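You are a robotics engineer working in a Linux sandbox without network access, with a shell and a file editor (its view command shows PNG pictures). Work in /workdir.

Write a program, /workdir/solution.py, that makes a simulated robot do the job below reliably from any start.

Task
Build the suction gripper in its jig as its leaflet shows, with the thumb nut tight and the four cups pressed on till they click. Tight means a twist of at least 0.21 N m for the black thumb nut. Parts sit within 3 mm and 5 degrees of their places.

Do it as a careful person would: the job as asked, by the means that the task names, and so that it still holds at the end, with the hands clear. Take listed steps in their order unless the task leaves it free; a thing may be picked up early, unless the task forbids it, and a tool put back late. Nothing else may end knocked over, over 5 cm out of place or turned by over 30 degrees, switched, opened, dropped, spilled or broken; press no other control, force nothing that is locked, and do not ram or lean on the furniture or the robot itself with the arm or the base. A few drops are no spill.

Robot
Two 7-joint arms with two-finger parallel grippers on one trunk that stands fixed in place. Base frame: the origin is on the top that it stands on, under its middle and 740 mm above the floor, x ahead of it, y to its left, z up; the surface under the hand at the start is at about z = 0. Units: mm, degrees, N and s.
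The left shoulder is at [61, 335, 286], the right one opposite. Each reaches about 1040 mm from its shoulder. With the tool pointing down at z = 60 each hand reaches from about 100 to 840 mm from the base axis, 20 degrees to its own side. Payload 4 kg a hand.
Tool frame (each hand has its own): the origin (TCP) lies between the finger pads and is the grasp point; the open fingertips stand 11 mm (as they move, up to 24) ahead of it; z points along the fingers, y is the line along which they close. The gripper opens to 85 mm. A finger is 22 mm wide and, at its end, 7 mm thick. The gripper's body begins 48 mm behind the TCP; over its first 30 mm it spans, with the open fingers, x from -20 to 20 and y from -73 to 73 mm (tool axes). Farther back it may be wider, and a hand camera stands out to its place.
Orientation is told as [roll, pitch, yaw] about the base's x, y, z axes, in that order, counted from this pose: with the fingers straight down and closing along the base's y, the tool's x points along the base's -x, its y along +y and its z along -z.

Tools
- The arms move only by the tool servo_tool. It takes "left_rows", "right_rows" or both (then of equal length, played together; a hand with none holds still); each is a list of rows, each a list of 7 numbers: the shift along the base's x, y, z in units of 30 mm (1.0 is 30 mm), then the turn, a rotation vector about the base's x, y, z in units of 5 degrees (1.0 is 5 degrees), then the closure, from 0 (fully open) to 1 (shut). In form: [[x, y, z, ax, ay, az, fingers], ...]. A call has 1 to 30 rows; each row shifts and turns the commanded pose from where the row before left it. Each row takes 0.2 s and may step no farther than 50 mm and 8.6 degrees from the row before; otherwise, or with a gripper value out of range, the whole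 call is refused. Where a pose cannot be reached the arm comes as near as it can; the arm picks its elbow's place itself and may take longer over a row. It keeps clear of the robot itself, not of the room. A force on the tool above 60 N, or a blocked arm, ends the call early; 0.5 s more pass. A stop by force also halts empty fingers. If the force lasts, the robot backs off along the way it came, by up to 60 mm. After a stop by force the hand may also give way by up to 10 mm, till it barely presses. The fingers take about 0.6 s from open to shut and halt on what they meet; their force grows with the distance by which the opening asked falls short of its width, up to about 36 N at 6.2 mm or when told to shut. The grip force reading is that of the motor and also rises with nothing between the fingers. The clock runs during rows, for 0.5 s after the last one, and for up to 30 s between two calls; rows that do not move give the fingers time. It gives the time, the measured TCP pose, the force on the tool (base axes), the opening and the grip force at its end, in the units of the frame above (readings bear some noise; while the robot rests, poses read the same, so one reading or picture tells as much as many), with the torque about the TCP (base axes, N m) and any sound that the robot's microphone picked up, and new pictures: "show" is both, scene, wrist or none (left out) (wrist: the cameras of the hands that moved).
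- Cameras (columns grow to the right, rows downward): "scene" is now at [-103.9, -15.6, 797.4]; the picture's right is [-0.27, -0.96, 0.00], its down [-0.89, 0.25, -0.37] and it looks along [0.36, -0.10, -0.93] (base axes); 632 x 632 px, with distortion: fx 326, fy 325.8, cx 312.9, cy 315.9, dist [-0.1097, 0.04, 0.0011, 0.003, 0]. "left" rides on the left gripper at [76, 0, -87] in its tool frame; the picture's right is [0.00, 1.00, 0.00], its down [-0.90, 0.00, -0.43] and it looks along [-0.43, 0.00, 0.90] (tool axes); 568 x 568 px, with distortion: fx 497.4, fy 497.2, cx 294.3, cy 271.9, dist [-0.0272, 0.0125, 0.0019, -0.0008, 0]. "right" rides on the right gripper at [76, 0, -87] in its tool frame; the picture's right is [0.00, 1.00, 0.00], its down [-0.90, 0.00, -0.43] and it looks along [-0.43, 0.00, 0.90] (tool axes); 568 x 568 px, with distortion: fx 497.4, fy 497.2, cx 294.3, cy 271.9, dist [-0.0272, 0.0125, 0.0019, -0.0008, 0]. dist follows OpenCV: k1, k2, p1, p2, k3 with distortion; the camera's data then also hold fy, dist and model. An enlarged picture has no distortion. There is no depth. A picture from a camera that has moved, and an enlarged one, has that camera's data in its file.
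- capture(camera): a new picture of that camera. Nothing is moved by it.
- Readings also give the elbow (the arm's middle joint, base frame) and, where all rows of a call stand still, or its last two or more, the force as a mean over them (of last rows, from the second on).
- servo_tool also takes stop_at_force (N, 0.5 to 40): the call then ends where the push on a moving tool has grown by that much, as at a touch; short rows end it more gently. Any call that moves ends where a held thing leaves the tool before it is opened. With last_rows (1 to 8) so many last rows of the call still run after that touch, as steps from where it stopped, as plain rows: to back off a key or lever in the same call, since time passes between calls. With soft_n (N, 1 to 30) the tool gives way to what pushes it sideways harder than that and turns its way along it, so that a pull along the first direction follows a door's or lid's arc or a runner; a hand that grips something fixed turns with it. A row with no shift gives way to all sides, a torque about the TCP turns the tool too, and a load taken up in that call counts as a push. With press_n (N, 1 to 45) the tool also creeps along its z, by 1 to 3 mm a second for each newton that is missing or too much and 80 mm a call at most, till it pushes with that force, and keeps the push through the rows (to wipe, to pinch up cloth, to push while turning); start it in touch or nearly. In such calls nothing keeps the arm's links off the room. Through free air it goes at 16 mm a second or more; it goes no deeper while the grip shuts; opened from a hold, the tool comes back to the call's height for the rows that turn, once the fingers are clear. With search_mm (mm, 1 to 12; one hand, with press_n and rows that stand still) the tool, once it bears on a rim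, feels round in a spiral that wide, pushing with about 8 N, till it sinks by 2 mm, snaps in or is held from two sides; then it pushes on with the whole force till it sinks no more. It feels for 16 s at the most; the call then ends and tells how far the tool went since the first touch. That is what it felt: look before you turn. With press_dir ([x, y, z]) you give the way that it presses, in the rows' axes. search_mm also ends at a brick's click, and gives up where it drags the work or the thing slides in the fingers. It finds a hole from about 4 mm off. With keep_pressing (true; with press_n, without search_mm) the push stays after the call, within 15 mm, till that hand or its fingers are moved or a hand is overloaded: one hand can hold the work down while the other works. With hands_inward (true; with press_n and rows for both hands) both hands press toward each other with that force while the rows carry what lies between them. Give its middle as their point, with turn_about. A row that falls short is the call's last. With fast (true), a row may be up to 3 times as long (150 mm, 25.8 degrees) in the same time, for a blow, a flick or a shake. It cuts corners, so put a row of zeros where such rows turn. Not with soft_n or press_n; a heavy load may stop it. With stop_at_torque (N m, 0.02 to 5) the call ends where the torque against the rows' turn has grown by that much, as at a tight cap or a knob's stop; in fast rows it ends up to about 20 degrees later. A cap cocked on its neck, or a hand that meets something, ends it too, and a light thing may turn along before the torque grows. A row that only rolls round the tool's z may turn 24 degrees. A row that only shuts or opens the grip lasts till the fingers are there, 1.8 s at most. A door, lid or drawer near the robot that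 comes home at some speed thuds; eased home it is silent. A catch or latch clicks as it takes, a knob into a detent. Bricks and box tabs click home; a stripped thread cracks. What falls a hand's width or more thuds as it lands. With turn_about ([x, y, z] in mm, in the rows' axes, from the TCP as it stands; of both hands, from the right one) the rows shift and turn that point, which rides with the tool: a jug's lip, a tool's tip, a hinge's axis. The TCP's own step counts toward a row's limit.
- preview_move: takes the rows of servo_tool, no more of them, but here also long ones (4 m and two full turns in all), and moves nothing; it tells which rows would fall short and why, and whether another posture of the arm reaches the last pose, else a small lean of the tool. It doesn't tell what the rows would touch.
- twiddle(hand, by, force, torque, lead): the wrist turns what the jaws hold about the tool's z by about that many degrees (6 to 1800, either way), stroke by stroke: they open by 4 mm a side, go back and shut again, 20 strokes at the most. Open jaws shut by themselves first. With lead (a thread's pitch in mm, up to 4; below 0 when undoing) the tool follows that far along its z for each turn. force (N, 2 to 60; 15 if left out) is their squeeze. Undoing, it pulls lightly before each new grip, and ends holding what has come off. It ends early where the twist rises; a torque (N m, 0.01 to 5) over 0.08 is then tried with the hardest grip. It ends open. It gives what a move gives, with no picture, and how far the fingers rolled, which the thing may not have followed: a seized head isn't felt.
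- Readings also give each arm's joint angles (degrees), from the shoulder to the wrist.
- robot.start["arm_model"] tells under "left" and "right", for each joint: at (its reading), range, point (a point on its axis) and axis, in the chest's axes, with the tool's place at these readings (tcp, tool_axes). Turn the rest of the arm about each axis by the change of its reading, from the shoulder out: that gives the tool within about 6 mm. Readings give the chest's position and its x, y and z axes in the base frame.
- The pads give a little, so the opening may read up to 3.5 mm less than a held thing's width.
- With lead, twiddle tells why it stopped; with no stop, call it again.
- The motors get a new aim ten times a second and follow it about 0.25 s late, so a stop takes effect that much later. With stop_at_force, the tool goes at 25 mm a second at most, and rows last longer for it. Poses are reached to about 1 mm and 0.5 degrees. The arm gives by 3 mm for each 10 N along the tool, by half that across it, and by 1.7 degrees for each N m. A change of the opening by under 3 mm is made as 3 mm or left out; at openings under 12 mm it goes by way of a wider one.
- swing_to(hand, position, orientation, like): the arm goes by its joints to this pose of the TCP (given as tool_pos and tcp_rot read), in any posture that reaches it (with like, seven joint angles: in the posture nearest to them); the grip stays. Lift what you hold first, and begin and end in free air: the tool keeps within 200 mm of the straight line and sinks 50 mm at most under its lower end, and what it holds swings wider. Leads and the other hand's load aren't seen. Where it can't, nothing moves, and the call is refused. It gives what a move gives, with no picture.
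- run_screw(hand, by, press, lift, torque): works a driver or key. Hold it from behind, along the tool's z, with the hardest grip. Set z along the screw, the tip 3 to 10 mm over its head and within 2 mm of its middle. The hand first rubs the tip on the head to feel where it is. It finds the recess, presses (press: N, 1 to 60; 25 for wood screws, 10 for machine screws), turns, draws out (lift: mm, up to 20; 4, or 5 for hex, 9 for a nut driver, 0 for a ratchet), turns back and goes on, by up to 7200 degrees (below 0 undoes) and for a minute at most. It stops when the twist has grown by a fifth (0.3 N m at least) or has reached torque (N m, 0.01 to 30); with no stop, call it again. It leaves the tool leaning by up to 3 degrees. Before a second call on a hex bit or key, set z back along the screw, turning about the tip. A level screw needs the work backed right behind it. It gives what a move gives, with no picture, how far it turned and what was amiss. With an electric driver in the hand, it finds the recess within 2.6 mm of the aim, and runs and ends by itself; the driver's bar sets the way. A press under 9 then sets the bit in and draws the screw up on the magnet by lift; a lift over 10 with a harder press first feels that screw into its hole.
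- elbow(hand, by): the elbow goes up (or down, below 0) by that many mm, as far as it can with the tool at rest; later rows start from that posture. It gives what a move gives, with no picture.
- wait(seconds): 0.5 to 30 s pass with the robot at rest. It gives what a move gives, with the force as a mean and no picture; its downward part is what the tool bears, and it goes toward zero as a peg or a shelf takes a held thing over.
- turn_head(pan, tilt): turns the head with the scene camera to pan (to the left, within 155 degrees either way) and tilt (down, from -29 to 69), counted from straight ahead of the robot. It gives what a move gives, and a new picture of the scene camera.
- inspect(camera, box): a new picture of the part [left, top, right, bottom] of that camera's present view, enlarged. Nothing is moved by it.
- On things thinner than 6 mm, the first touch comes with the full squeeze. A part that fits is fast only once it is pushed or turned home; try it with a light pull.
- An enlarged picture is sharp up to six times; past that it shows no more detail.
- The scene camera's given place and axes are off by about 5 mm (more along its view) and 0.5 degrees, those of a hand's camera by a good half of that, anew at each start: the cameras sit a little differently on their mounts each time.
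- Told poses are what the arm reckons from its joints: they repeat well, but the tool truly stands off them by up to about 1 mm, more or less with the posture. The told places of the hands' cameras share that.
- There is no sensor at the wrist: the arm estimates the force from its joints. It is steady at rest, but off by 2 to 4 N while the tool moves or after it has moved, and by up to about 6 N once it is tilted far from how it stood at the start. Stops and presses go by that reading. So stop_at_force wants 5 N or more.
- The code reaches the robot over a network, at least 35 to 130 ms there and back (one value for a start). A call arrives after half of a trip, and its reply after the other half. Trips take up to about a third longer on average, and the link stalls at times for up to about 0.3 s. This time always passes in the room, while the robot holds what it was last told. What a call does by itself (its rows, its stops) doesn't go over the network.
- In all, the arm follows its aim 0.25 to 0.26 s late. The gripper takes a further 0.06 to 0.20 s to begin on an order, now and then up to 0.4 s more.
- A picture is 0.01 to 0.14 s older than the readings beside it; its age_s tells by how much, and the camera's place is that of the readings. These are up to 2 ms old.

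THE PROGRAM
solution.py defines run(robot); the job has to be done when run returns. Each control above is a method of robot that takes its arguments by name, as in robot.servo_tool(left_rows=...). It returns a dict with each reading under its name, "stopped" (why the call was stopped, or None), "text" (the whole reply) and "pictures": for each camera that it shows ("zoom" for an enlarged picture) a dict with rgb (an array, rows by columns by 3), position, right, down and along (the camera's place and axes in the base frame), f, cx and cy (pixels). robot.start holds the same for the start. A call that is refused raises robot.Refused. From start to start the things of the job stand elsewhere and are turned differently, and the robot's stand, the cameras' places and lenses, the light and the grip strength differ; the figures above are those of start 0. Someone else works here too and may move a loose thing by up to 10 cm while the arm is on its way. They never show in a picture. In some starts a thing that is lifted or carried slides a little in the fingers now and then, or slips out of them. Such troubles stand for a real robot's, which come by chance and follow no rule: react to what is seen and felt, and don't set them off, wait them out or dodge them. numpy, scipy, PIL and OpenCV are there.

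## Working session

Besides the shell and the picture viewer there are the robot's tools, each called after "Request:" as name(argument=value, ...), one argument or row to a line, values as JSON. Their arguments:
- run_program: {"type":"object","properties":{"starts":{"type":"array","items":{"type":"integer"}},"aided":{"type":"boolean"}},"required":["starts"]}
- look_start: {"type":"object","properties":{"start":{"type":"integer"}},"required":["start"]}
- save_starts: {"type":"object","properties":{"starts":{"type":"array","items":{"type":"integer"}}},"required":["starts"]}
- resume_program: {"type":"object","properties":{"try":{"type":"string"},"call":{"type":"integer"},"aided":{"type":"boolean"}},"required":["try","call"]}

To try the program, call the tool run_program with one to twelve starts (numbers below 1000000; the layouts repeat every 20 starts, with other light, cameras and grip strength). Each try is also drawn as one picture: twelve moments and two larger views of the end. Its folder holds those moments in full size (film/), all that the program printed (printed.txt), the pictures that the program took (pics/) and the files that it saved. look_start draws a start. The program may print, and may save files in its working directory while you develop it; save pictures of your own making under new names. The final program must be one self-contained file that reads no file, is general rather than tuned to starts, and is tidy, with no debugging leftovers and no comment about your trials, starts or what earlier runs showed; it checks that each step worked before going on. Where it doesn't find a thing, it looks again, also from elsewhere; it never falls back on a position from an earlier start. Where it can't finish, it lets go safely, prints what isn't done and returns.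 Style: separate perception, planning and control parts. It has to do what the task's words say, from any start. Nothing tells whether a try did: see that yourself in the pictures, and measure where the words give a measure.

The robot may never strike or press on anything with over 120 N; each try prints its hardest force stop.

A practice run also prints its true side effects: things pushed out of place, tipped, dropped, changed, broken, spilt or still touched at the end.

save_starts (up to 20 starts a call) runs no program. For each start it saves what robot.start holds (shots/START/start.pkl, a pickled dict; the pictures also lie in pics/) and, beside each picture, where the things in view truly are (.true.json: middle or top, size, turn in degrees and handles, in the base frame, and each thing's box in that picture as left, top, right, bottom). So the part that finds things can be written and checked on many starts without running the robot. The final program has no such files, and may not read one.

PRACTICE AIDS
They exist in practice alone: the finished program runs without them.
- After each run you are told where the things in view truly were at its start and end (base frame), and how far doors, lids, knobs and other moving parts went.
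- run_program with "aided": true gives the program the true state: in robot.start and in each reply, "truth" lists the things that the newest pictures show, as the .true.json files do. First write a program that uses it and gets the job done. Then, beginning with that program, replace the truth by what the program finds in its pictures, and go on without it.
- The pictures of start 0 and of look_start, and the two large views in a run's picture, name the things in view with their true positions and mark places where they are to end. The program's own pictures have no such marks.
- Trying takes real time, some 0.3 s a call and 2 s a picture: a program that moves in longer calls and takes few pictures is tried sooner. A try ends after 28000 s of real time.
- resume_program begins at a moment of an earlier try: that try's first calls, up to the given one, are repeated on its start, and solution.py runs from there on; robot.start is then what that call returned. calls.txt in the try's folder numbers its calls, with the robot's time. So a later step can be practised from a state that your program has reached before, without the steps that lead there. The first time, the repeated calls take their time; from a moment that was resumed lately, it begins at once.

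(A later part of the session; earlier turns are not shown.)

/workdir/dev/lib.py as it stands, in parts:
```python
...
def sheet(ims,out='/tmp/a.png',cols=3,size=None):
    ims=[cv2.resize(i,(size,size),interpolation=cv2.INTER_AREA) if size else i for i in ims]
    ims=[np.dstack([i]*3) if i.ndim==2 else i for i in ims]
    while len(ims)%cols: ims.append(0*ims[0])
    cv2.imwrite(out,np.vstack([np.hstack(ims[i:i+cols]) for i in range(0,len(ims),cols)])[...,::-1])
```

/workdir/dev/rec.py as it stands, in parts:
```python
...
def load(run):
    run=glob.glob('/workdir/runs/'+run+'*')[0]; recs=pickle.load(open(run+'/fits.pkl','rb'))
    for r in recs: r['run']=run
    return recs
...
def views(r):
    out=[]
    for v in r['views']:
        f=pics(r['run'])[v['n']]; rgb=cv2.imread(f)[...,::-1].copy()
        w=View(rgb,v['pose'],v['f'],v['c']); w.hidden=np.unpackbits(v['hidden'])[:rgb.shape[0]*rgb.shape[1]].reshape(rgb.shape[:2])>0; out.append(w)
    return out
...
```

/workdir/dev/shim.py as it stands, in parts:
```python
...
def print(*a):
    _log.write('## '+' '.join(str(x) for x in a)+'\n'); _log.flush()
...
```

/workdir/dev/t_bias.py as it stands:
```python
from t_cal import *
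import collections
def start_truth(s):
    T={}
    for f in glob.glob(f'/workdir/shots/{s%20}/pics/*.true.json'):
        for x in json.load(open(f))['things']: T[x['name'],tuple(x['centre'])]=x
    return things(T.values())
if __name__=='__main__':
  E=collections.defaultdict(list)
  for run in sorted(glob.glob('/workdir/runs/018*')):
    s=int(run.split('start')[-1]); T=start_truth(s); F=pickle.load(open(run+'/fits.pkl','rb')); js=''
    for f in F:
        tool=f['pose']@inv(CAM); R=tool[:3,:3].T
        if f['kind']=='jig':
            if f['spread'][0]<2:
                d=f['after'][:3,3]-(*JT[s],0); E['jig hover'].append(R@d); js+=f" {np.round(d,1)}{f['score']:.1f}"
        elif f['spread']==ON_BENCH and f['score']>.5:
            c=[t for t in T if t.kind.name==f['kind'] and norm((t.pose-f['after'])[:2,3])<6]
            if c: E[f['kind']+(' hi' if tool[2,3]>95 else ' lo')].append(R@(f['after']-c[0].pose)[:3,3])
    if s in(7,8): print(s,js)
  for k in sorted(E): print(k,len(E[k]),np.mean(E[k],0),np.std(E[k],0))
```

Request:
run_program(
  starts=[3,8,14],
  aided=true,
)

```text
start 3: the program ran to its end; ended at 5484 s after 2756 calls; force stops 0; side effects: grip holder3 on the floor; picture: runs/039_start3/film.png
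truly, at the start (base frame, mm): gripper hub middle [239.0, 101.0, 31.0], turned -98.0 degrees; brass cup holder middle [140.0, -70.0, 23.0], turned 18.0 degrees; brass cup holder middle [189.0, -131.0, 23.0], turned 138.0 degrees; brass cup holder middle [458.0, -98.0, 23.0], turned -5.0 degrees; brass cup holder middle [290.0, -165.0, 23.0], turned -112.0 degrees; long blue arm middle [283.0, 309.0, 7.0], turned 20.0 degrees; short black arm middle [342.0, 162.0, 7.0], turned -155.0 degrees; clamp disc middle [207.0, 215.0, 5.0], turned -138.0 degrees; black thumb nut middle [280.0, -248.0, 7.0], turned 104.0 degrees; red suction cup middle [441.0, -50.0, 15.0], turned 174.0 degrees; red suction cup middle [118.0, -238.0, 15.0], turned 157.0 degrees; red suction cup middle [388.0, 69.0, 15.0], turned 33.0 degrees; red suction cup middle [425.0, -347.0, 15.0], turned 68.0 degrees; gripper leaflet middle [634.0, -50.0, 133.0], turned -90.0 degrees; black top cover middle [405.0, -420.0, 9.0], turned 180.0 degrees; green light insert middle [305.0, -440.0, 16.0], turned 180.0 degrees
truly, at the end (base frame, mm): gripper hub middle [320.0, -50.0, 41.0], turned 90.0 degrees; brass cup holder middle [270.0, -50.0, 33.0], turned 100.0 degrees; brass cup holder middle [320.0, 16.0, 33.0], turned 168.0 degrees; brass cup holder middle [320.0, -116.0, 33.0], turned 10.0 degrees; brass cup holder middle [-362.0, -318.0, -730.0], turned -22.0 degrees; long blue arm middle [283.0, 309.0, 7.0], turned 20.0 degrees; short black arm middle [342.0, 162.0, 7.0], turned -155.0 degrees; clamp disc middle [207.0, 215.0, 5.0], turned -138.0 degrees; black thumb nut middle [280.0, -248.0, 7.0], turned 104.0 degrees; red suction cup middle [441.0, -50.0, 15.0], turned 174.0 degrees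; red suction cup middle [159.0, 145.0, 15.0], turned -128.0 degrees; red suction cup middle [388.0, 69.0, 15.0], turned 33.0 degrees; red suction cup middle [425.0, -347.0, 15.0], turned 68.0 degrees; orange lens middle [395.0, -520.0, 26.0], turned 180.0 degrees; black terminal base middle [285.0, -530.0, 21.0], turned 180.0 degrees; red light insert middle [445.0, -610.0, 16.0], turned 180.0 degrees

start 8: the program ran to its end; ended at 2126 s after 924 calls; force stops 0; side effects: none; picture: runs/039_start8/film.png
truly, at the start (base frame, mm): gripper hub middle [388.0, -182.0, 31.0], turned 0.0 degrees; brass cup holder middle [240.0, -197.0, 23.0], turned -53.0 degrees; brass cup holder middle [293.0, -259.0, 23.0], turned 153.0 degrees; brass cup holder middle [172.0, -35.0, 23.0], turned -76.0 degrees; brass cup holder middle [226.0, -248.0, 23.0], turned 115.0 degrees; long blue arm middle [323.0, 175.0, 7.0], turned -134.0 degrees; short black arm middle [182.0, 124.0, 7.0], turned -65.0 degrees; clamp disc middle [442.0, -35.0, 5.0], turned 16.0 degrees; black thumb nut middle [463.0, -293.0, 7.0], turned 102.0 degrees; red suction cup middle [259.0, -342.0, 15.0], turned -116.0 degrees; red suction cup middle [329.0, 73.0, 15.0], turned 117.0 degrees; red suction cup middle [157.0, -145.0, 15.0], turned 92.0 degrees; red suction cup middle [57.0, -191.0, 15.0], turned -64.0 degrees; gripper leaflet middle [584.0, -50.0, 133.0], turned -90.0 degrees; orange lens middle [345.0, -520.0, 26.0], turned -180.0 degrees; black top cover middle [355.0, -420.0, 9.0], turned -180.0 degrees
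truly, at the end (base frame, mm): gripper hub middle [270.0, -50.0, 41.0], turned 90.0 degrees; brass cup holder middle [320.0, -50.0, 33.0], turned -146.0 degrees; brass cup holder middle [270.0, 16.0, 33.0], turned -91.0 degrees; long blue arm middle [270.0, -50.0, 39.0], turned -90.0 degrees; short black arm middle [269.0, -50.0, 39.0], turned 0.0 degrees; clamp disc middle [271.0, -50.0, 50.0], turned -61.0 degrees; black thumb nut middle [270.0, -50.0, 62.0], turned 133.0 degrees; red suction cup middle [220.0, -50.0, 62.0], turned -87.0 degrees; red suction cup middle [320.0, -50.0, 62.0], turned 9.0 degrees; red suction cup middle [270.0, -116.0, 62.0], turned 108.0 degrees; red suction cup middle [270.0, 16.0, 62.0], turned -34.0 degrees; orange lens middle [345.0, -520.0, 26.0], turned -180.0 degrees; red light insert middle [395.0, -610.0, 16.0], turned -180.0 degrees; black terminal base middle [235.0, -530.0, 21.0], turned -180.0 degrees; green light insert middle [255.0, -440.0, 16.0], turned -180.0 degrees; stack light leaflet middle [584.0, -670.0, 133.0], turned -90.0 degrees

start 14: the program ran to its end; ended at 2520 s after 998 calls; force stops 0; side effects: none; picture: runs/039_start14/film.png
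truly, at the start (base frame, mm): gripper hub middle [407.0, 38.0, 31.0], turned -4.0 degrees; brass cup holder middle [401.0, -267.0, 23.0], turned -178.0 degrees; brass cup holder middle [152.0, -163.0, 23.0], turned 88.0 degrees; brass cup holder middle [57.0, -78.0, 23.0], turned 64.0 degrees; brass cup holder middle [408.0, -89.0, 23.0], turned 127.0 degrees; long blue arm middle [329.0, 173.0, 7.0], turned 25.0 degrees; short black arm middle [246.0, -277.0, 7.0], turned -71.0 degrees; clamp disc middle [206.0, 189.0, 5.0], turned -100.0 degrees; black thumb nut middle [436.0, -178.0, 7.0], turned 126.0 degrees; red suction cup middle [450.0, -348.0, 15.0], turned -122.0 degrees; red suction cup middle [185.0, -408.0, 15.0], turned 129.0 degrees; red suction cup middle [258.0, -385.0, 15.0], turned 94.0 degrees; stack light leaflet middle [583.0, -720.0, 133.0], turned -90.0 degrees; red light insert middle [395.0, -660.0, 16.0], turned 180.0 degrees; orange lens middle [345.0, -570.0, 26.0], turned 180.0 degrees; gripper leaflet middle [584.0, -100.0, 133.0], turned -90.0 degrees
truly, at the end (base frame, mm): gripper hub middle [270.0, -100.0, 41.0], turned 90.0 degrees; brass cup holder middle [220.0, -100.0, 33.0], turned -157.0 degrees; brass cup holder middle [320.0, -100.0, 33.0], turned 16.0 degrees; brass cup holder middle [270.0, -166.0, 33.0], turned 79.0 degrees; brass cup holder middle [270.0, -34.0, 33.0], turned 158.0 degrees; long blue arm middle [270.0, -100.0, 39.0], turned 91.0 degrees; short black arm middle [270.0, -100.0, 39.0], turned 1.0 degrees; clamp disc middle [271.0, -100.0, 50.0], turned -128.0 degrees; black thumb nut middle [270.0, -100.0, 62.0], turned 130.0 degrees; red suction cup middle [270.0, -166.0, 62.0], turned -77.0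 degrees; red suction cup middle [270.0, -34.0, 62.0], turned 159.0 degrees; red suction cup middle [220.0, -100.0, 62.0], turned -85.0 degrees; red suction cup middle [320.0, -100.0, 62.0], turned -4.0 degrees; orange lens middle [345.0, -570.0, 26.0], turned 180.0 degrees; black terminal base middle [235.0, -580.0, 21.0], turned 180.0 degrees; red light insert middle [395.0, -660.0, 16.0], turned 180.0 degrees
```

```bash
cd /workdir; python3 dev/ev.py 039 2>&1 | cut -c1-160 | awk '/=====/{n=0} {n++; if(n<48) print}'
```

```text
===== 039_start3
38 hub: the part has slipped out of the right hand
59 LOC hub s0.77 [307,-23.7,48.5] t1 Td[-1,-0.3,-0.5] t1
59 TAKE hub [307,-24,48] t1 left c192 p0 seat
75 DROP hub [306,-23,119] t2
107 LOC hub s0.75 [273.4,-44.7,48.1] t0 Td[-0.4,-0.3,0.9] t0
117 DROP hub [273,-45,119] t23
150 LOC hub s0.62 [385.5,-78.7,31.2] t90 Td[-0.5,-0.3,-0.2] t90
150 TAKE hub [385,-79,31] t90 right c358 p0 > t90 p0
170 TAKE hub [430,-230,21] t90 right c263 p30 > t0 p-60
238 holder: the part has slipped out of the left hand
268 LOC holder NONE TNone
286 LOC holder NONE TNone
305 LOC holder NONE T([290,-165,23],0)
325 LOC holder s0.68 [177.4,0.4,9.5] t89 Td[-0.4,-0.4,0.5] t90
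335 DROP holder [186,-125,113] t33
369 LOC holder s0.81 [186.3,-126.4,23.3] t0 Td[-0.3,-0.6,-0.3] t0
388 LOC holder s0.67 [177.5,0.3,9.8] t90 Td[-0.5,-0.3,0.2] t90
423 holder: the part has slipped out of the right hand
448 LOC holder s0.66 [131.8,-287.7,9.4] t91 Td[-0.8,-0.3,0.6] t90
463 LOC holder s0.65 [178.2,1.1,10] t91 Td[-1.2,-1.1,-0] t90
491 TAKE holder [178,1,10] t91 right c8 p40 > t0 p-51
540 holder: the part has slipped out of the right hand
565 LOC holder s0.66 [132.1,-287.7,9.4] t91 Td[-1.1,-0.3,0.6] t90
583 LOC holder s0.65 [270.3,-99.1,20.1] t90 Td[-1.3,-0.9,-0.1] t90
583 TAKE holder [270,-99,20] t90 right open 9.0 c17 p0 > t90 p0
601 TAKE holder [160,145,10] t90 left c8 p30 > t0 p-60
662 TAKE cup [118,-238,15] t0 left c17 p10 > t0 p10
673 HELD cup s0.37 moved[-6.7,-0.2,0.3] [-0,-3.3,-0] t3.3 Td[7.3,0.1,-38.9] t5
678 TAKE holder [132,-288,9] t91 left c16 p-40 > t90 p-40
708 TAKE holder [160,-155,10] t90 left c8 p30 > t0 p-60
755 DROP holder [192,-297,113] t40
785 LOC cup NONE T([445,-190,15],86)
806 LOC cup s0.73 [445.6,-189.6,14.6] t86 Td[-0.6,-0.4,0.4] t86
825 LOC holder NONE TNone
841 LOC holder s0.66 [168.7,-128.2,9.2] t89 Td[0.3,-0.8,0.8] t90
841 TAKE holder [169,-128,9] t89 right c8 p40 > t0 p-49
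892 DROP holder [161,143,111] t4
918 LOC cup s0.60 [446.5,-189.7,15.3] t87 Td[-1.5,-0.3,-0.3] t86
933 LOC holder NONE TNone
950 LOC holder NONE T([320,16,33],0)
967 LOC holder NONE T([270,-50,33],0)
984 LOC holder NONE T([320,-116,33],0)
1002 LOC holder NONE TNone
1002 MISSING
1002 TAKE cup [446,-190,15] t87 right c16 p30 > t0 p-57
1048 LOC holder NONE TNone
===== 039_start8
171 DROP sarm [255,3,112] t5
184 DOUBT holder 3 s-0.01 d[0.6,0.4,-0.1] t0.6  Td[3.3,-4.3,2] t15
202 LOC holder s0.51 [322.7,-53.5,35] t16 Td[0.3,-0.5,-0] t15
219 LOC sarm s0.65 [337,-16.3,29] t40 Td[0,0.3,-0] t140
219 TAKE cup [329,73,15] t0 right c17 p0 > t0 p0
238 TAKE sarm [337,-16,29] t40 right c22 p-8 > t0 p10
250 holder: the fingers didn't get the sarm
275 LOC holder s0.60 [322.6,-53.2,35.2] t16 Td[0.4,-0.8,-0.2] t15
292 LOC sarm s0.65 [341,-18.4,29.3] t37 Td[0,-0.6,-0.3] t145
292 TAKE holder [323,-53,35] t16 right c9 p-10 seat
303 HELD holder s0.56 moved[0.8,-0.3,6.3] [-0.1,-13.9,-0] t3.9 Td[2,0.3,-3.9] t2
305 HELD holder s0.60 moved[0.2,0.4,0] [-0,-0,-0] t0.2 Td[1.8,0.6,-3.8] t2
305 holder: the holder has slid too far in the hand
309 HELD holder s0.54 moved[-0.3,0.1,-0] [-0,-0,-0] t0.2 Td[2,0.2,-3.8] t2
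337 LOC sarm s0.71 [348.1,-17.6,19.7] t169 Td[0.9,-0.4,-0.7] t169
337 TAKE sarm [348,-18,20] t169 left c147 p-40 > t90 p61
385 DROP holder [231,204,112] t17
408 LOC holder s0.49 [224.5,200.6,23.7] t1 Td[0.5,-0.6,-0.7] t0
433 LOC sarm s0.76 [159.7,174.4,62.9] t90 Td[0.3,-0.4,0.1] t90
457 TAKE sarm [160,174,63] t90 right c85 p30 > t0 p-60
485 sarm: swing_to was refused: it found no way there; nothing moved
488 swing_to was refused: it found no way there; nothing moved; lowering it where it is
517 LOC sarm s0.75 [192.6,100.3,7.2] t1 Td[-0.6,-0.3,-0.2] t0
534 DROP sarm [196,99,124] t13
560 LOC sarm s0.76 [196.2,98.7,7.3] t1 Td[-0.2,0.3,-0.3] t0
596 DROP disc [435,-35,94] t18
624 LOC disc s0.83 [438,-24.4,3.9] t1 Td[-0,-0.6,1.1] t180
638 DROP disc [405,-31,93] t4
673 LOC disc s0.78 [417.3,-80,4.8] t2 Td[-0.3,-1,0.2] t180
726 DROP cup [356,188,107] t39
762 LOC cup s0.79 [385.9,244,15.6] t180 Td[0.1,0,-0.6] t180
823 TAKE cup [386,244,16] t180 left c9 p30 > t90 p-60
851 TAKE cup [400,-305,16] t90 right c16 p30 > t0 p-60
876 HELD cup s0.71 moved[-1.9,-0.6,1.7] [-0,4.8,-0.1] t85.2 Td[1.4,0.6,-0.7] t85
886 HELD cup s0.81 moved[1.2,0.3,6.2] [0,7.2,-0] t7.1 Td[0.2,0.8,-6.5] t1
922 cpu 466
===== 039_start14
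29 MISSING
40 DROP hub [342,-27,119] t44
64 LOC hub s0.77 [328.7,39.5,30.5] t1 Td[0.3,0.5,0.5] t0
64 MISSING
81 DROP hub [300,-28,119] t30
113 LOC hub NONE T([390,-14,21],90)
132 LOC hub NONE TNone
153 LOC hub NONE TNone
172 LOC hub NONE TNone
193 LOC hub NONE T([390,-14,21],90)
218 LOC hub NONE TNone
241 LOC hub NONE TNone
241 MISSING
261 LOC hub NONE T([390,-14,21],90)
275 LOC hub NONE TNone
290 LOC hub NONE TNone
308 LOC hub NONE TNone
327 LOC hub NONE TNone
354 LOC hub NONE TNone
379 LOC hub NONE TNone
407 LOC hub NONE TNone
425 LOC hub s0.60 [390.2,-15.2,20.5] t90 Td[-0.2,1.2,0.5] t90
425 TAKE holder [408,-90,23] t0 left c8 p0 > t0 p0
445 hub: no hub is in sight and in reach
473 LOC hub s0.56 [390.3,-15.2,20.4] t89 Td[-0.3,1.2,0.6] t90
473 MISSING
473 TAKE hub [390,-15,20] t89 right c261 p30 > t0 p-59
591 holder: the part has slipped out of the left hand
622 LOC holder s0.61 [193.6,-156.9,14] t76 Td[-0.6,0.9,1] t76
622 MISSING
622 TAKE holder [194,-157,14] t76 left c15 p0 > t90 p14
668 TAKE holder [430,125,10] t90 left c8 p30 > t0 p-60
882 DROP cup [250,-377,104] t14
914 LOC cup s0.82 [343.7,-422.8,13.5] t1 Td[0.3,0.8,1.5] t0
934 LOC cup s0.83 [202.5,-468.4,14.8] t1 Td[0.5,0.4,0.2] t0
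998 cpu 589
```

```bash
cd /workdir && awk '$1>=655 && $1<=682 || (p && /^##/){print; p=($1>=655&&$1<=682)||p} $1==683{exit}' runs/039_start3/log.txt | cut -c1-260
```

```text
655 t1308 servo_t n8 d[0.2, -0.1, -63.9] l  p[271.5, -50.9, 59.2] r[0.1, 0.1, 150.0] F[-0.1, 1.9, -0.3] w20.0 g25 j[9, 108, -10, 36, -22] e623
656 t1308 inspect left
## HELD cup holder s0.77 moved[-0.1, -0.1, 0.0] [-0.0, -0.0, -0.0] tilt 0.2 TRUE d[1.0, 0.4, -1.0] tilt 0
657 t1310 servo_t n3 d[-1.1, -0.1, -0.0] l  p[270.4, -50.9, 59.1] r[0.1, 0.1, 150.0] F[0.2, 1.5, -0.9] w20.0 g25 j[9, 108, -10, 36, -22] e623
## LINED jig [-1.1, -0.2, -0.0] s0.45
658 t1312 servo_t n10 d[0.0, 0.0, -17.0] l {'stop_at_force': 7.0} p[270.2, -50.1, 44.8] r[0.1, 0.1, 150.0] F[-3.1, 1.5, 3.9] w20.0 g25 j[9, 108, -10, 34, -22] e616
## GAP -0.3
659 t1313 servo_t n2 d[0.0, 0.0, 2.7] l  p[270.2, -50.1, 44.9] r[0.1, 0.1, 150.0] F[-2.5, 0.4, 0.0] w20.0 g25 j[9, 108, -10, 34, -22] e616
660 t1315 servo_t n3 d[0.0, 0.0, 0.0] l  p[270.2, -50.1, 44.8] r[0.1, 0.1, 150.0] F[-2.3, 0.2, -0.4] w29.6 g0 j[9, 108, -10, 34, -22] e616
661 t1317 servo_t n8 d[0.0, 0.0, 75.2] l  p[270.8, -50.3, 120.2] r[0.1, 0.1, 150.0] F[-1.1, 0.4, -1.6] w29.6 g0 j[10, 105, -7, 46, -24] e650
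662 t1317 inspect left
## PLACE hub 1 s0.81 d[-1.6, 0.1, -2.1] tilt 0.7  TRUE d[-1.3, -0.4, 0.5] tilt 0
## PLACE cup holder 1 s0.74 d[-1.0, -0.1, -0.3] tilt 0.4  TRUE d[-1.2, -0.3, 0.0] tilt 0
## PLACE cup holder 1 s0.90 d[-1.3, -0.7, -0.6] tilt 1.0  TRUE d[-1.4, -0.3, 0.0] tilt 0
## PLACE cup holder 1 s0.86 d[-1.2, -0.3, -0.3] tilt 0.2  TRUE d[-1.3, -0.3, 0.0] tilt 0
## TAKE suction cup [118.0, -238.0, 15.0] tilt 0 left open 18.0 touch 17 pitch 10 TO [430.0, -230.0] tilt 0 pitch 10
663 t1323 servo_t n15 d[-146.0, -176.4, 3.1] l  p[125.1, -227.6, 122.5] r[-0.1, -10.0, -120.0] F[-1.3, 3.3, -0.8] w49.6 g0 j[29, 88, -33, 52, -115] e601
664 t1323 inspect left
## AGAIN suction cup s0.85 moved[0.3, 1.1, 0.0] TRUE d[-0.0, -0.6, 0.0] tilt 0
665 t1325 servo_t n7 d[-5.1, -8.0, -59.9] l  p[119.6, -235.7, 62.4] r[-0.1, -10.0, -120.0] F[1.1, 3.2, 1.3] w49.6 g0 j[26, 89, -37, 46, -113] e572
666 t1325 inspect left
## AGAIN suction cup s0.82 moved[-0.0, -0.2, 0.0] TRUE d[-0.0, -0.4, 0.0] tilt 0
667 t1327 servo_t n3 d[-0.0, -0.1, -1.9] l  p[119.8, -235.9, 60.5] r[-0.1, -10.0, -120.0] F[0.1, 2.3, 1.1] w49.6 g0 j[26, 89, -37, 45, -112] e571
668 t1329 servo_t n9 d[0.0, 0.0, -28.0] l {'stop_at_force': 7.0} p[120.0, -235.7, 32.4] r[-0.1, -10.0, -120.0] F[-1.0, 1.3, -0.4] w49.6 g0 j[24, 90, -38, 42, -111] e557
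669 t1331 servo_t n3 d[0.0, 0.0, 0.0] l  p[119.7, -235.8, 33.7] r[-0.1, -10.0, -120.0] F[-1.5, 1.7, 1.5] w21.5 g25 j[24, 90, -38, 42, -111] e557
670 t1333 servo_t n8 d[5.2, 9.0, 88.7] l  p[125.0, -226.9, 121.5] r[-0.1, -10.0, -120.0] F[-0.1, 0.8, -1.2] w21.5 g25 j[30, 88, -34, 52, -115] e600
671 t1333 inspect left
## HELD suction cup s0.64 moved[-0.2, 0.1, -0.0] [-0.0, -0.0, 0.0] tilt 0.0 TRUE d[-0.6, 0.6, -0.1] tilt 2
672 t1336 servo_t n10 d[306.5, -0.9, -0.0] l  p[431.6, -227.1, 121.8] r[0.0, -10.0, -120.0] F[-1.8, 0.7, -1.2] w19.6 g19 j[28, 53, -34, 73, -97] e511
673 t1336 inspect left
## HELD suction cup s0.37 moved[-6.7, -0.2, 0.3] [-0.0, -3.3, -0.0] tilt 3.3 TRUE d[7.3, 0.1, -38.9] tilt 5
674 t1338 servo_t n3 d[2.9, 4.7, -0.4] l  p[434.7, -223.0, 121.3] r[-0.1, -6.8, -119.9] F[-1.6, 1.7, -0.2] w19.6 g19 j[29, 50, -32, 75, -99] e505
675 t1340 servo_t n7 d[-0.1, 0.1, -73.0] l  p[434.5, -222.2, 47.7] r[-0.1, -6.8, -119.9] F[-1.1, 1.3, -1.1] w19.6 g19 j[28, 55, -34, 67, -96] e477
676 t1344 servo_t n13 d[0.0, 0.0, -22.0] l {'stop_at_force': 7.0} p[434.1, -222.7, 26.4] r[-0.1, -6.8, -119.9] F[-0.2, 0.6, -0.9] w19.6 g19 j[27, 56, -34, 65, -96] e467
677 t1345 servo_t n3 d[0.0, 0.0, 0.0] l  p[434.2, -222.7, 26.4] r[-0.1, -6.8, -119.9] F[-0.2, 0.7, -0.8] w42.2 g0 j[27, 56, -34, 65, -96] e467
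678 t1348 servo_t n9 d[0.0, 0.0, 93.8] l  p[434.2, -223.0, 120.6] r[-0.1, -6.8, -119.9] F[-2.3, 1.0, -0.8] w42.2 g0 j[30, 51, -33, 75, -99] e505
## TAKE cup holder [132.0, -288.0, 9.0] tilt 91 left open 18.0 touch 16 pitch -40 TO [183.0, -159.0] tilt 90 pitch -40
679 t1352 servo_t n1 d[0.0, 0.0, 0.0] l  p[434.1, -222.9, 120.4] r[-0.1, -6.8, -119.9] F[-2.1, 1.1, -0.8] w64.0 g0 j[30, 51, -33, 75, -99] e505
680 t1354 swing_t l {'like': [26, 58, -36, 71, -71]} p[401.8, -225.6, 131.3] r[4.1, -12.4, -144.6] F[0.2, 2.1, -1.0] w64.0 g0 j[25, 58, -35, 72, -72] e532
681 t1356 swing_t l {'like': [23, 65, -40, 68, -44]} p[369.0, -228.9, 140.1] r[13.0, -14.6, -169.9] F[0.2, 1.8, -1.0] w64.0 g0 j[23, 66, -40, 68, -44] e554
682 t1358 swing_t l {'like': [19, 72, -43, 64, -17]} p[336.1, -231.9, 145.7] r[22.4, -10.1, 165.6] F[0.4, -0.4, -0.3] w64.0 g0 j[16, 73, -41, 63, -18] e574
```

```bash
cd /workdir && cat runs/{026,029,033,038,039}*/log.txt | grep '^## HELD' | sed -E 's/## HELD (.*) s(-?[0-9.]+) moved.*/\1,\2/' | python3 -c "
import sys,collections,numpy as np
d=collections.defaultdict(list)
for l in sys.stdin:
    k,s=l.strip().rsplit(',',1); d[k].append(float(s))
for k,v in d.items(): v=np.sort(v); print(k,len(v),v[:12],np.median(v))
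"; ls runs/039_start3/pics | grep -E '^67[0-9]'
```

```text
hub 118 [0.17 0.55 0.57 0.58 0.59 0.59 0.6  0.6  0.61 0.62 0.63 0.64] 0.71
cup holder 461 [0.4  0.51 0.54 0.55 0.56 0.58 0.6  0.62 0.62 0.63 0.64 0.64] 0.75
long blue arm 101 [0.7  0.71 0.71 0.73 0.73 0.74 0.74 0.74 0.74 0.74 0.75 0.75] 0.81
short black arm 108 [0.73 0.76 0.77 0.77 0.77 0.78 0.79 0.79 0.79 0.8  0.8  0.8 ] 0.84
clamp disc 110 [0.53 0.59 0.59 0.6  0.61 0.62 0.63 0.63 0.63 0.63 0.63 0.63] 0.71
thumb nut 106 [0.3  0.42 0.42 0.49 0.51 0.51 0.51 0.52 0.53 0.53 0.54 0.56] 0.74
suction cup 403 [0.16 0.2  0.23 0.25 0.25 0.27 0.27 0.28 0.29 0.3  0.32 0.32] 0.63
679_zoom.json
679_zoom.png
```

```bash
cd /workdir && grep -H '^## HELD' runs/{026,029,033,038,039}*/log.txt | grep -E 'cup s0\.([0-3]|4[0-2])|nut s0\.[0-4]|holder s0\.[0-4]|hub s0\.[0-4]' | sed 's/runs\///; s/\/log.txt:## HELD//' | cut -c1-150; ls runs/039_start3/pics | grep -E '^6[6-8]'
```

```text
029_start24 suction cup s0.23 moved[-8.6, -0.1, 1.2] [0.0, 21.6, -0.0] tilt 21.4
029_start24 suction cup s0.16 moved[0.1, -0.1, 0.0] [0.0, -0.0, -0.0] tilt 0.0
029_start24 suction cup s0.20 moved[-0.1, -0.0, 0.0] [0.0, 0.0, -0.0] tilt 0.2
029_start24 suction cup s0.28 moved[-2.0, 0.5, -7.0] [0.0, 18.7, 0.0] tilt 18.6
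029_start24 suction cup s0.27 moved[-0.1, 0.1, -0.0] [-0.0, -0.0, 0.0] tilt 0.1
029_start24 suction cup s0.27 moved[0.3, 0.2, 0.0] [0.0, -0.0, 0.0] tilt 0.4
033_start41 thumb nut s0.30 moved[4.2, -0.0, 1.0] [0.0, 31.4, -0.0] tilt 31.4
033_start43 thumb nut s0.49 moved[-0.1, 0.1, 0.0] [-0.0, 0.0, 0.0] tilt 0.1
033_start43 suction cup s0.25 moved[-8.6, 0.1, -0.3] [0.0, -25.8, 0.0] tilt 25.9
033_start43 suction cup s0.25 moved[-8.9, 0.1, 1.0] [0.0, -24.9, 0.0] tilt 25.0
033_start44 hub s0.17 moved[7.4, -0.1, 0.1] [-0.0, -40.7, 0.0] tilt 40.9
033_start44 cup holder s0.40 moved[2.7, -0.0, 9.0] [-0.0, -8.3, 0.0] tilt 8.3
033_start44 suction cup s0.32 moved[-6.3, -0.2, -0.4] [0.0, 9.6, -0.0] tilt 9.8
033_start44 suction cup s0.30 moved[-0.1, -0.2, -0.0] [0.0, 0.0, -0.0] tilt 0.2
033_start44 suction cup s0.32 moved[-0.2, -0.3, 0.0] [0.0, 0.0, -0.0] tilt 0.1
033_start45 thumb nut s0.42 moved[-0.0, -0.2, -0.0] [-0.0, 0.0, 0.0] tilt 79.2
033_start45 thumb nut s0.42 moved[1.0, -0.2, 0.1] [-0.0, -0.0, 0.0] tilt 0.2
033_start47 suction cup s0.29 moved[-8.6, -0.3, -1.3] [-0.0, -22.4, -0.0] tilt 22.5
033_start47 suction cup s0.32 moved[-8.5, -0.2, -1.0] [0.0, -23.2, -0.0] tilt 23.5
039_start3 suction cup s0.37 moved[-6.7, -0.2, 0.3] [-0.0, -3.3, -0.0] tilt 3.3 TRUE d[7.3, 0.1, -38.9] tilt 5
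661_zoom.json
661_zoom.png
663_zoom.json
663_zoom.png
668_zoom.json
668_zoom.png
679_zoom.json
679_zoom.png
```

```bash
cd /workdir && cat dev/rec.py; for r in 029_start24 033_start43 033_start44 033_start47; do echo == $r; grep -B3 -A2 -E '^## HELD suction cup s0\.([0-3])' runs/$r/log.txt | grep -E 'servo|HELD|##' | sed -E 's/ j\[.*e[0-9]+//; s/ r\[[^]]*\]//' | cut -c1-170 | head -14; done
```

```text
from t_bias import *
K={k.name:k for k in list(KN.values())+[JIG]}
def th(x): return x and Thing(K[x[0]],x[1],x[2])
def load(run):
    run=glob.glob('/workdir/runs/'+run+'*')[0]; recs=pickle.load(open(run+'/fits.pkl','rb'))
    for r in recs: r['run']=run
    return recs
import re,functools
@functools.cache
def pics(run):
    N=[int(l.split()[0]) for l in open(run+'/log.txt') if re.match(r' *\d+ t\d+ inspect',l)]
    return dict(zip(N,sorted(glob.glob(run+'/pics/*_zoom.png'),key=lambda f:int(f.split('/')[-1].split('_')[0]))))
def views(r):
    out=[]
    for v in r['views']:
        f=pics(r['run'])[v['n']]; rgb=cv2.imread(f)[...,::-1].copy()
        w=View(rgb,v['pose'],v['f'],v['c']); w.hidden=np.unpackbits(v['hidden'])[:rgb.shape[0]*rgb.shape[1]].reshape(rgb.shape[:2])>0; out.append(w)
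    return out
def draw(view,things,cols=((255,0,0),(0,255,0),(255,255,0),(0,255,255))):
    im=view.rgb.copy(); im[view.hidden]=im[view.hidden]*.7
    for t,c in zip(things,cols):
        if t is None: continue
        for p in view.edges_of(t.kind.shape,t.pose)[1]: cv2.circle(im,tuple(np.rint(p).clip(-999,9999).astype(int).tolist()),1,c,-1)
    return im
if __name__=='__main__':
    recs=load(sys.argv[1]); ims=[]
    for r in recs:
        if str(r['n']) in sys.argv[2:]:
            ims+=[draw(v,[th(r.get('thing')),th(r.get('out'))]) for v in views(r)]
    sheet(ims,cols=min(3,len(ims)),size=500)
== 029_start24
281 t742 servo_t n3 d[0.0, 0.0, 0.0] r  p[200.0, 147.3, 30.8] F[0.2, -2.2, 2.1] w21.6 g27
282 t744 servo_t n8 d[0.0, 0.0, 89.5] r  p[200.1, 147.3, 119.2] F[-0.8, -1.2, -0.3] w19.2 g24
## HELD suction cup s0.23 moved[-8.6, -0.1, 1.2] [0.0, 21.6, -0.0] tilt 21.4
284 t746 servo_t n1 d[0.0, 0.0, 0.0] r  p[200.1, 147.3, 119.1] F[-0.9, -1.1, -0.3] w19.2 g25
## HELD suction cup s0.16 moved[0.1, -0.1, 0.0] [0.0, -0.0, -0.0] tilt 0.0
## suction cup: the suction cup isn't in the hand as it should be
288 t752 servo_t n3 d[0.0, 0.0, 0.0] r  p[261.8, -38.9, 115.6] F[-1.1, -1.1, 0.9] w19.6 g24
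## HELD suction cup s0.20 moved[-0.1, -0.0, 0.0] [0.0, 0.0, -0.0] tilt 0.2
296 t762 servo_t n3 d[0.5, -0.5, 0.0] r  p[178.0, 171.8, 115.9] F[-1.4, -2.5, 1.3] w19.2 g24
297 t764 servo_t n7 d[-0.2, 0.5, -73.1] r  p[178.1, 172.8, 42.7] F[-0.8, -1.2, 0.0] w19.2 g24
336 t848 servo_t n3 d[0.0, 0.0, 0.0] l  p[484.4, -0.2, 30.0] F[0.6, -0.5, 2.5] w21.6 g29
337 t850 servo_t n8 d[0.0, 0.0, 88.6] l  p[484.0, -0.1, 118.0] F[1.7, -1.3, -1.5] w18.9 g24
## HELD suction cup s0.28 moved[-2.0, 0.5, -7.0] [0.0, 18.7, 0.0] tilt 18.6
339 t852 servo_t n1 d[0.0, 0.0, 0.0] l  p[484.1, -0.1, 117.9] F[1.7, -1.3, -1.6] w18.9 g24
== 033_start43
302 t753 servo_t n3 d[0.0, 0.0, 0.0] l  p[388.7, 68.8, 34.0] F[2.3, -1.5, 3.1] w21.6 g26
303 t755 servo_t n8 d[0.0, 0.0, 88.7] l  p[388.1, 68.5, 121.7] F[0.0, 0.0, -0.8] w19.6 g22
## HELD suction cup s0.25 moved[-8.6, 0.1, -0.3] [0.0, -25.8, 0.0] tilt 25.9
## suction cup: the suction cup isn't in the hand as it should be
305 t757 servo_t n3 d[0.0, 0.0, 0.0] l  p[388.0, 68.5, 121.6] F[0.0, 0.0, -0.9] w19.6 g22
306 t759 servo_t n3 d[0.0, 0.0, 0.0] l  p[388.0, 68.5, 121.6] F[0.0, -0.1, -0.9] w19.6 g22
307 t762 servo_t n15 d[-78.3, -329.1, -0.0] l  p[310.2, -260.7, 121.8] F[-0.3, -0.4, 0.0] w19.6 g22
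## HELD suction cup s0.25 moved[-8.9, 0.1, 1.0] [0.0, -24.9, 0.0] tilt 25.0
## the suction cup isn't in the hand as it should be; lowering it where it is
309 t770 servo_t n30 d[0.0, 0.0, -117.9] l {'stop_at_force': 7.0} p[310.9, -260.7, 24.0] F[-0.4, -0.5, 0.9] w19.6 g22 T[0.3, -0.13, 0.18] STOP=stopped in row 28 (left han
== 033_start44
352 t872 servo_t n3 d[0.0, 0.0, 0.0] l  p[158.9, -19.5, 33.8] F[-1.7, -0.1, 1.2] w21.1 g36
353 t874 servo_t n8 d[0.0, 0.0, 88.5] l  p[158.5, -19.6, 122.2] F[-1.6, -2.2, -1.9] w18.9 g31
## HELD suction cup s0.32 moved[-6.3, -0.2, -0.4] [0.0, 9.6, -0.0] tilt 9.8
355 t877 servo_t n7 d[164.0, 26.5, -1.8] l  p[322.7, 7.4, 119.8] F[-1.5, -0.5, -1.2] w18.9 g31
## HELD suction cup s0.30 moved[-0.1, -0.2, -0.0] [0.0, 0.0, -0.0] tilt 0.2
## suction cup: the suction cup isn't in the hand as it should be
357 t879 servo_t n3 d[0.0, 0.0, 0.0] l  p[322.5, 7.3, 119.9] F[-1.6, -0.4, -1.3] w18.9 g31
358 t881 servo_t n3 d[0.0, 0.0, 0.2] l  p[322.5, 7.3, 119.9] F[-1.7, -0.4, -1.4] w18.9 g31
359 t883 servo_t n8 d[-161.4, -141.3, -0.1] l  p[161.3, -134.0, 119.9] F[-0.5, 0.0, -1.3] w18.9 g31
## HELD suction cup s0.32 moved[-0.2, -0.3, 0.0] [0.0, 0.0, -0.0] tilt 0.1
361 t885 servo_t n3 d[-0.3, -0.3, 0.0] l  p[161.2, -134.1, 119.8] F[-0.6, 0.2, -1.5] w18.9 g31
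362 t887 servo_t n7 d[-0.0, -0.1, -72.9] l  p[161.3, -134.6, 47.1] F[-1.1, -0.4, -1.6] w18.9 g31
== 033_start47
## HELD suction cup s0.72 moved[0.2, -0.1, 0.1] [-0.0, -0.0, -0.0] tilt 0.0
289 t717 servo_t n10 d[-95.0, 285.8, -0.1] r  p[369.4, 51.3, 123.3] F[0.4, -1.7, -0.1] w18.5 g34
## HELD suction cup s0.29 moved[-8.6, -0.3, -1.3] [-0.0, -22.4, -0.0] tilt 22.5
## suction cup: the suction cup isn't in the hand as it should be
291 t719 servo_t n3 d[0.0, 0.0, 0.0] r  p[369.6, 51.1, 123.4] F[0.5, -1.6, -0.3] w18.5 g33
292 t720 servo_t n3 d[0.0, 0.0, 0.2] r  p[369.6, 51.1, 123.4] F[0.4, -1.6, -0.2] w18.5 g34
293 t723 servo_t n12 d[-59.8, 210.0, -0.2] r  p[309.8, 261.4, 123.0] F[0.0, 0.3, -0.8] w18.5 g34
## HELD suction cup s0.32 moved[-8.5, -0.2, -1.0] [0.0, -23.2, -0.0] tilt 23.5
295 t726 servo_t n5 d[0.2, 0.1, 1.0] r  p[310.3, 260.9, 125.1] F[-0.1, -0.6, -1.5] w18.5 g34
296 t728 servo_t n7 d[-0.0, 0.0, -73.1] r  p[310.3, 260.9, 51.4] F[-1.8, -1.1, -0.5] w18.5 g34
```

```bash
cd /workdir/dev && cat > t_cup.py <<'E'
from rec import *
ims=[]
for run,n in (('039_start3',671),('039_start3',673),('029_start24',283),('033_start43',304),('033_start44',354),('033_start47',290)):
    for r in load(run):
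        if r['n']==n and r['tag']=='held':
            v=views(r)[0]; im=v.rgb; h=im.shape[0]; ims.append(im[int(h*.3):int(h*.95),int(h*.2):int(h*.85)].copy())
sheet(ims,cols=3,size=450)
E
python3 t_cup.py
```

```text
(no output)
```

View /tmp/a.png

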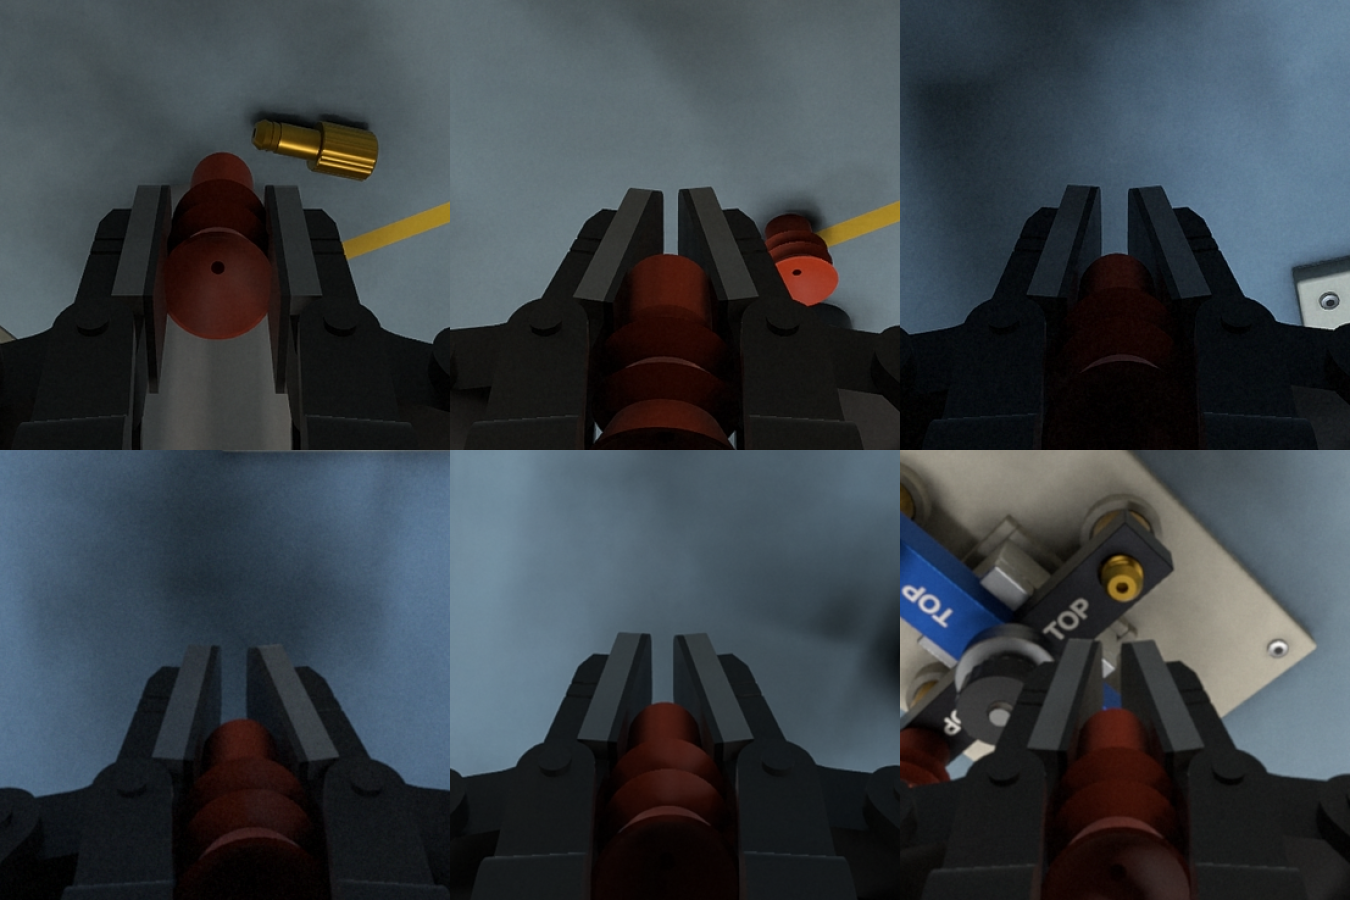

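```bash
cd /workdir && grep -H '^## HELD' runs/0{1,2,3}*/log.txt | grep -E ' s0\.([0-3]|4[0-7])' | grep -vE '0(29|33)_start(24|43|44|47)' | sed 's/runs\///; s/\/log.txt:## HELD//' | cut -c1-150 | tail -50
```

```text
017_start2 suction cup s0.47 moved[-1.3, 0.7, -0.1] [0.0, 0.0, -0.0] tilt 0.1 TRUE d[0.8, -0.5, -0.6] tilt 1
017_start2 suction cup s0.42 moved[-1.9, -0.2, -0.2] [0.0, 0.0, 0.0] tilt 0.1 TRUE d[0.9, 0.0, -1.4] tilt 1
017_start2 suction cup s0.43 moved[-0.0, 0.2, -0.1] [0.0, -0.0, -0.0] tilt 0.3 TRUE d[0.2, -0.4, -0.9] tilt 1
018_start4 suction cup s0.40 moved[-0.7, 0.9, -0.0] [0.0, 0.0, 0.0] tilt 0.1 TRUE d[0.7, -1.2, -0.6] tilt 1
018_start7 suction cup s0.46 moved[-0.6, 0.2, 0.0] [0.0, -0.0, -0.0] tilt 0.4 TRUE d[0.3, 0.0, -0.8] tilt 3
018_start7 suction cup s0.44 moved[0.1, 0.1, 0.0] [0.0, -0.0, 0.0] tilt 0.3 TRUE d[0.1, 0.7, -0.8] tilt 4
018_start8 suction cup s0.45 moved[-0.5, 0.3, -0.1] [0.0, 0.0, -0.0] tilt 0.1 TRUE d[2.5, -0.4, -1.2] tilt 0
018_start8 suction cup s0.44 moved[-1.5, 0.4, -0.2] [0.0, 0.0, 0.0] tilt 0.1 TRUE d[2.4, -0.8, -1.1] tilt 1
018_start8 suction cup s0.45 moved[0.0, 0.6, -0.1] [0.0, -0.0, 0.0] tilt 0.3 TRUE d[1.4, -0.7, -0.4] tilt 1
020_start6 suction cup s0.46 moved[-0.6, 0.2, -0.1] [0.0, -0.0, -0.0] tilt 0.2 TRUE d[1.0, 0.7, -1.6] tilt 1
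023_start12 suction cup s0.44 moved[-0.9, 0.3, -0.1] [-0.0, -0.0, 0.0] tilt 0.2 TRUE d[1.4, 0.2, -0.6] tilt 1
026_start34 suction cup s0.46 moved[-0.4, 0.1, -0.0] [-0.0, -0.0, 0.0] tilt 0.3
026_start34 suction cup s0.45 moved[-0.1, 0.3, 0.1] [-0.0, -0.0, -0.0] tilt 0.0
026_start34 suction cup s0.46 moved[-0.4, 0.3, -0.0] [0.0, -0.0, -0.1] tilt 0.1
029_start27 suction cup s0.45 moved[0.2, 0.2, 0.0] [0.0, -0.0, 0.0] tilt 0.0
031_start24 suction cup s0.23 moved[-2.2, -0.2, -6.9] [-0.1, 10.3, -0.0] tilt 10.3 TRUE d[4.7, 0.9, -25.5] tilt 4
031_start24 suction cup s0.44 moved[0.1, -0.8, -0.0] [-0.0, -0.0, -0.0] tilt 0.1 TRUE d[1.4, 0.1, -0.5] tilt 2
033_start41 thumb nut s0.30 moved[4.2, -0.0, 1.0] [0.0, 31.4, -0.0] tilt 31.4
033_start45 thumb nut s0.42 moved[-0.0, -0.2, -0.0] [-0.0, 0.0, 0.0] tilt 79.2
033_start45 thumb nut s0.42 moved[1.0, -0.2, 0.1] [-0.0, -0.0, 0.0] tilt 0.2
039_start3 suction cup s0.37 moved[-6.7, -0.2, 0.3] [-0.0, -3.3, -0.0] tilt 3.3 TRUE d[7.3, 0.1, -38.9] tilt 5
039_start8 suction cup s0.47 moved[0.1, -0.2, -0.0] [0.0, 0.0, 0.1] tilt 0.0 TRUE d[-0.2, -0.3, -0.5] tilt 1
039_start8 suction cup s0.45 moved[0.4, -0.3, 0.0] [-0.0, -0.0, -0.0] tilt 0.1 TRUE d[-0.9, 0.7, -0.4] tilt 1
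```

```bash
cd /workdir/dev && grep -E '^## (GUESS|LOCATED) hub' ../runs/039_start14/log.txt | cut -c1-220 | head -30; python3 rec.py 039_start14 113 425
```

```text
## GUESS hub at [331.0, 38.0, 30.0] [(329, 39, 0, 1.04), (329, 39, 0, 0.89), (312, 40, 50, 0.64), (338, 39, 50, 0.61)] TRUE ([329.0, 40.0, 31.0], 0) cpu6
## LOCATED hub s0.77 [328.7, 39.5, 30.5] tilt 1 bottom -0.2 TRUE d[0.3, 0.5, 0.5] tilt 0 cpu19
## GUESS hub at [300.0, -30.0, 15.0] [(241, -68, 112, 0.46), (242, -77, 112, 0.46), (320, -60, 112, 0.42), (374, -50, 90, 0.39)] TRUE ([390.0, -14.0, 21.0], 90) cpu7
## LOCATED hub NONE cpu21
## GUESS hub at [270.0, -55.0, 20.0] [(261, -29, 90, 0.4), (250, -126, 112, 0.37), (313, -34, 90, 0.37), (251, -115, 112, 0.36)] TRUE None cpu8
## LOCATED hub NONE cpu19
## GUESS hub at [270.0, -100.0, 60.0] [(263, -104, 112, 0.43), (270, -73, 90, 0.42), (264, -101, 112, 0.42), (294, -97, 112, 0.38)] TRUE None cpu8
## LOCATED hub NONE cpu18
## GUESS hub at [270.0, -145.0, 20.0] [(281, -103, 112, 0.43), (270, -114, 90, 0.41), (265, -90, 90, 0.38), (209, -87, 112, 0.36)] TRUE None cpu8
## LOCATED hub NONE cpu18
## GUESS hub at [495.0, -9.0, 30.0] [(515, 13, 90, 0.48), (505, 29, 0, 0.45), (509, -49, 22, 0.44), (519, -33, 90, 0.44)] TRUE ([390.0, -14.0, 21.0], 90) cpu7
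## LOCATED hub NONE cpu19
## GUESS hub at [488.0, -230.0, 30.0] [(482, -158, 90, 0.5), (512, -163, 90, 0.49), (538, -201, 22, 0.48), (512, -166, 90, 0.46)] TRUE None cpu7
## LOCATED hub NONE cpu19
## GUESS hub at [576.0, -44.0, 30.0] [(591, -85, 90, 0.44), (584, -34, 112, 0.42), (518, 14, 90, 0.41), (589, -84, 90, 0.41)] TRUE None cpu6
## LOCATED hub NONE cpu19
## GUESS hub at [300.0, -30.0, 15.0] [(241, -68, 112, 0.46), (241, -76, 112, 0.46), (321, -60, 112, 0.42), (320, -43, 22, 0.41)] TRUE ([390.0, -14.0, 21.0], 90) cpu7
## LOCATED hub NONE cpu21
## GUESS hub at [25.0, 30.0, 15.0] [(2, 19, 90, 0.44), (48, 5, 90, 0.42), (24, -12, 50, 0.4), (30, 19, 112, 0.39)] TRUE None cpu8
## LOCATED hub NONE cpu20
## GUESS hub at [285.0, 30.0, 15.0] [(243, -45, 112, 0.43), (243, -45, 112, 0.4), (238, -37, 25, 0.36), (240, -45, 90, 0.34)] TRUE None cpu6
## LOCATED hub NONE cpu20
## GUESS hub at [285.0, -100.0, 15.0] [(316, -130, 90, 0.42), (254, -26, 90, 0.38), (256, -33, 90, 0.37), (246, -127, 112, 0.37)] TRUE None cpu8
## LOCATED hub NONE cpu20
## GUESS hub at [155.0, 30.0, 15.0] [(230, -43, 112, 0.34), (228, -39, 22, 0.33), (209, -36, 90, 0.33), (228, -36, 25, 0.32)] TRUE None cpu7
## LOCATED hub NONE cpu21
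## GUESS hub at [155.0, -360.0, 15.0] [(117, -363, 112, 0.37), (230, -393, 90, 0.36), (96, -365, 90, 0.34), (81, -373, 90, 0.33)] TRUE None cpu7
## LOCATED hub NONE cpu22
## GUESS hub at [155.0, -490.0, 15.0] [(113, -446, 90, 0.39), (87, -454, 112, 0.34), (230, -462, 90, 0.34), (203, -454, 90, 0.32)] TRUE None cpu7
## LOCATED hub NONE cpu21
```

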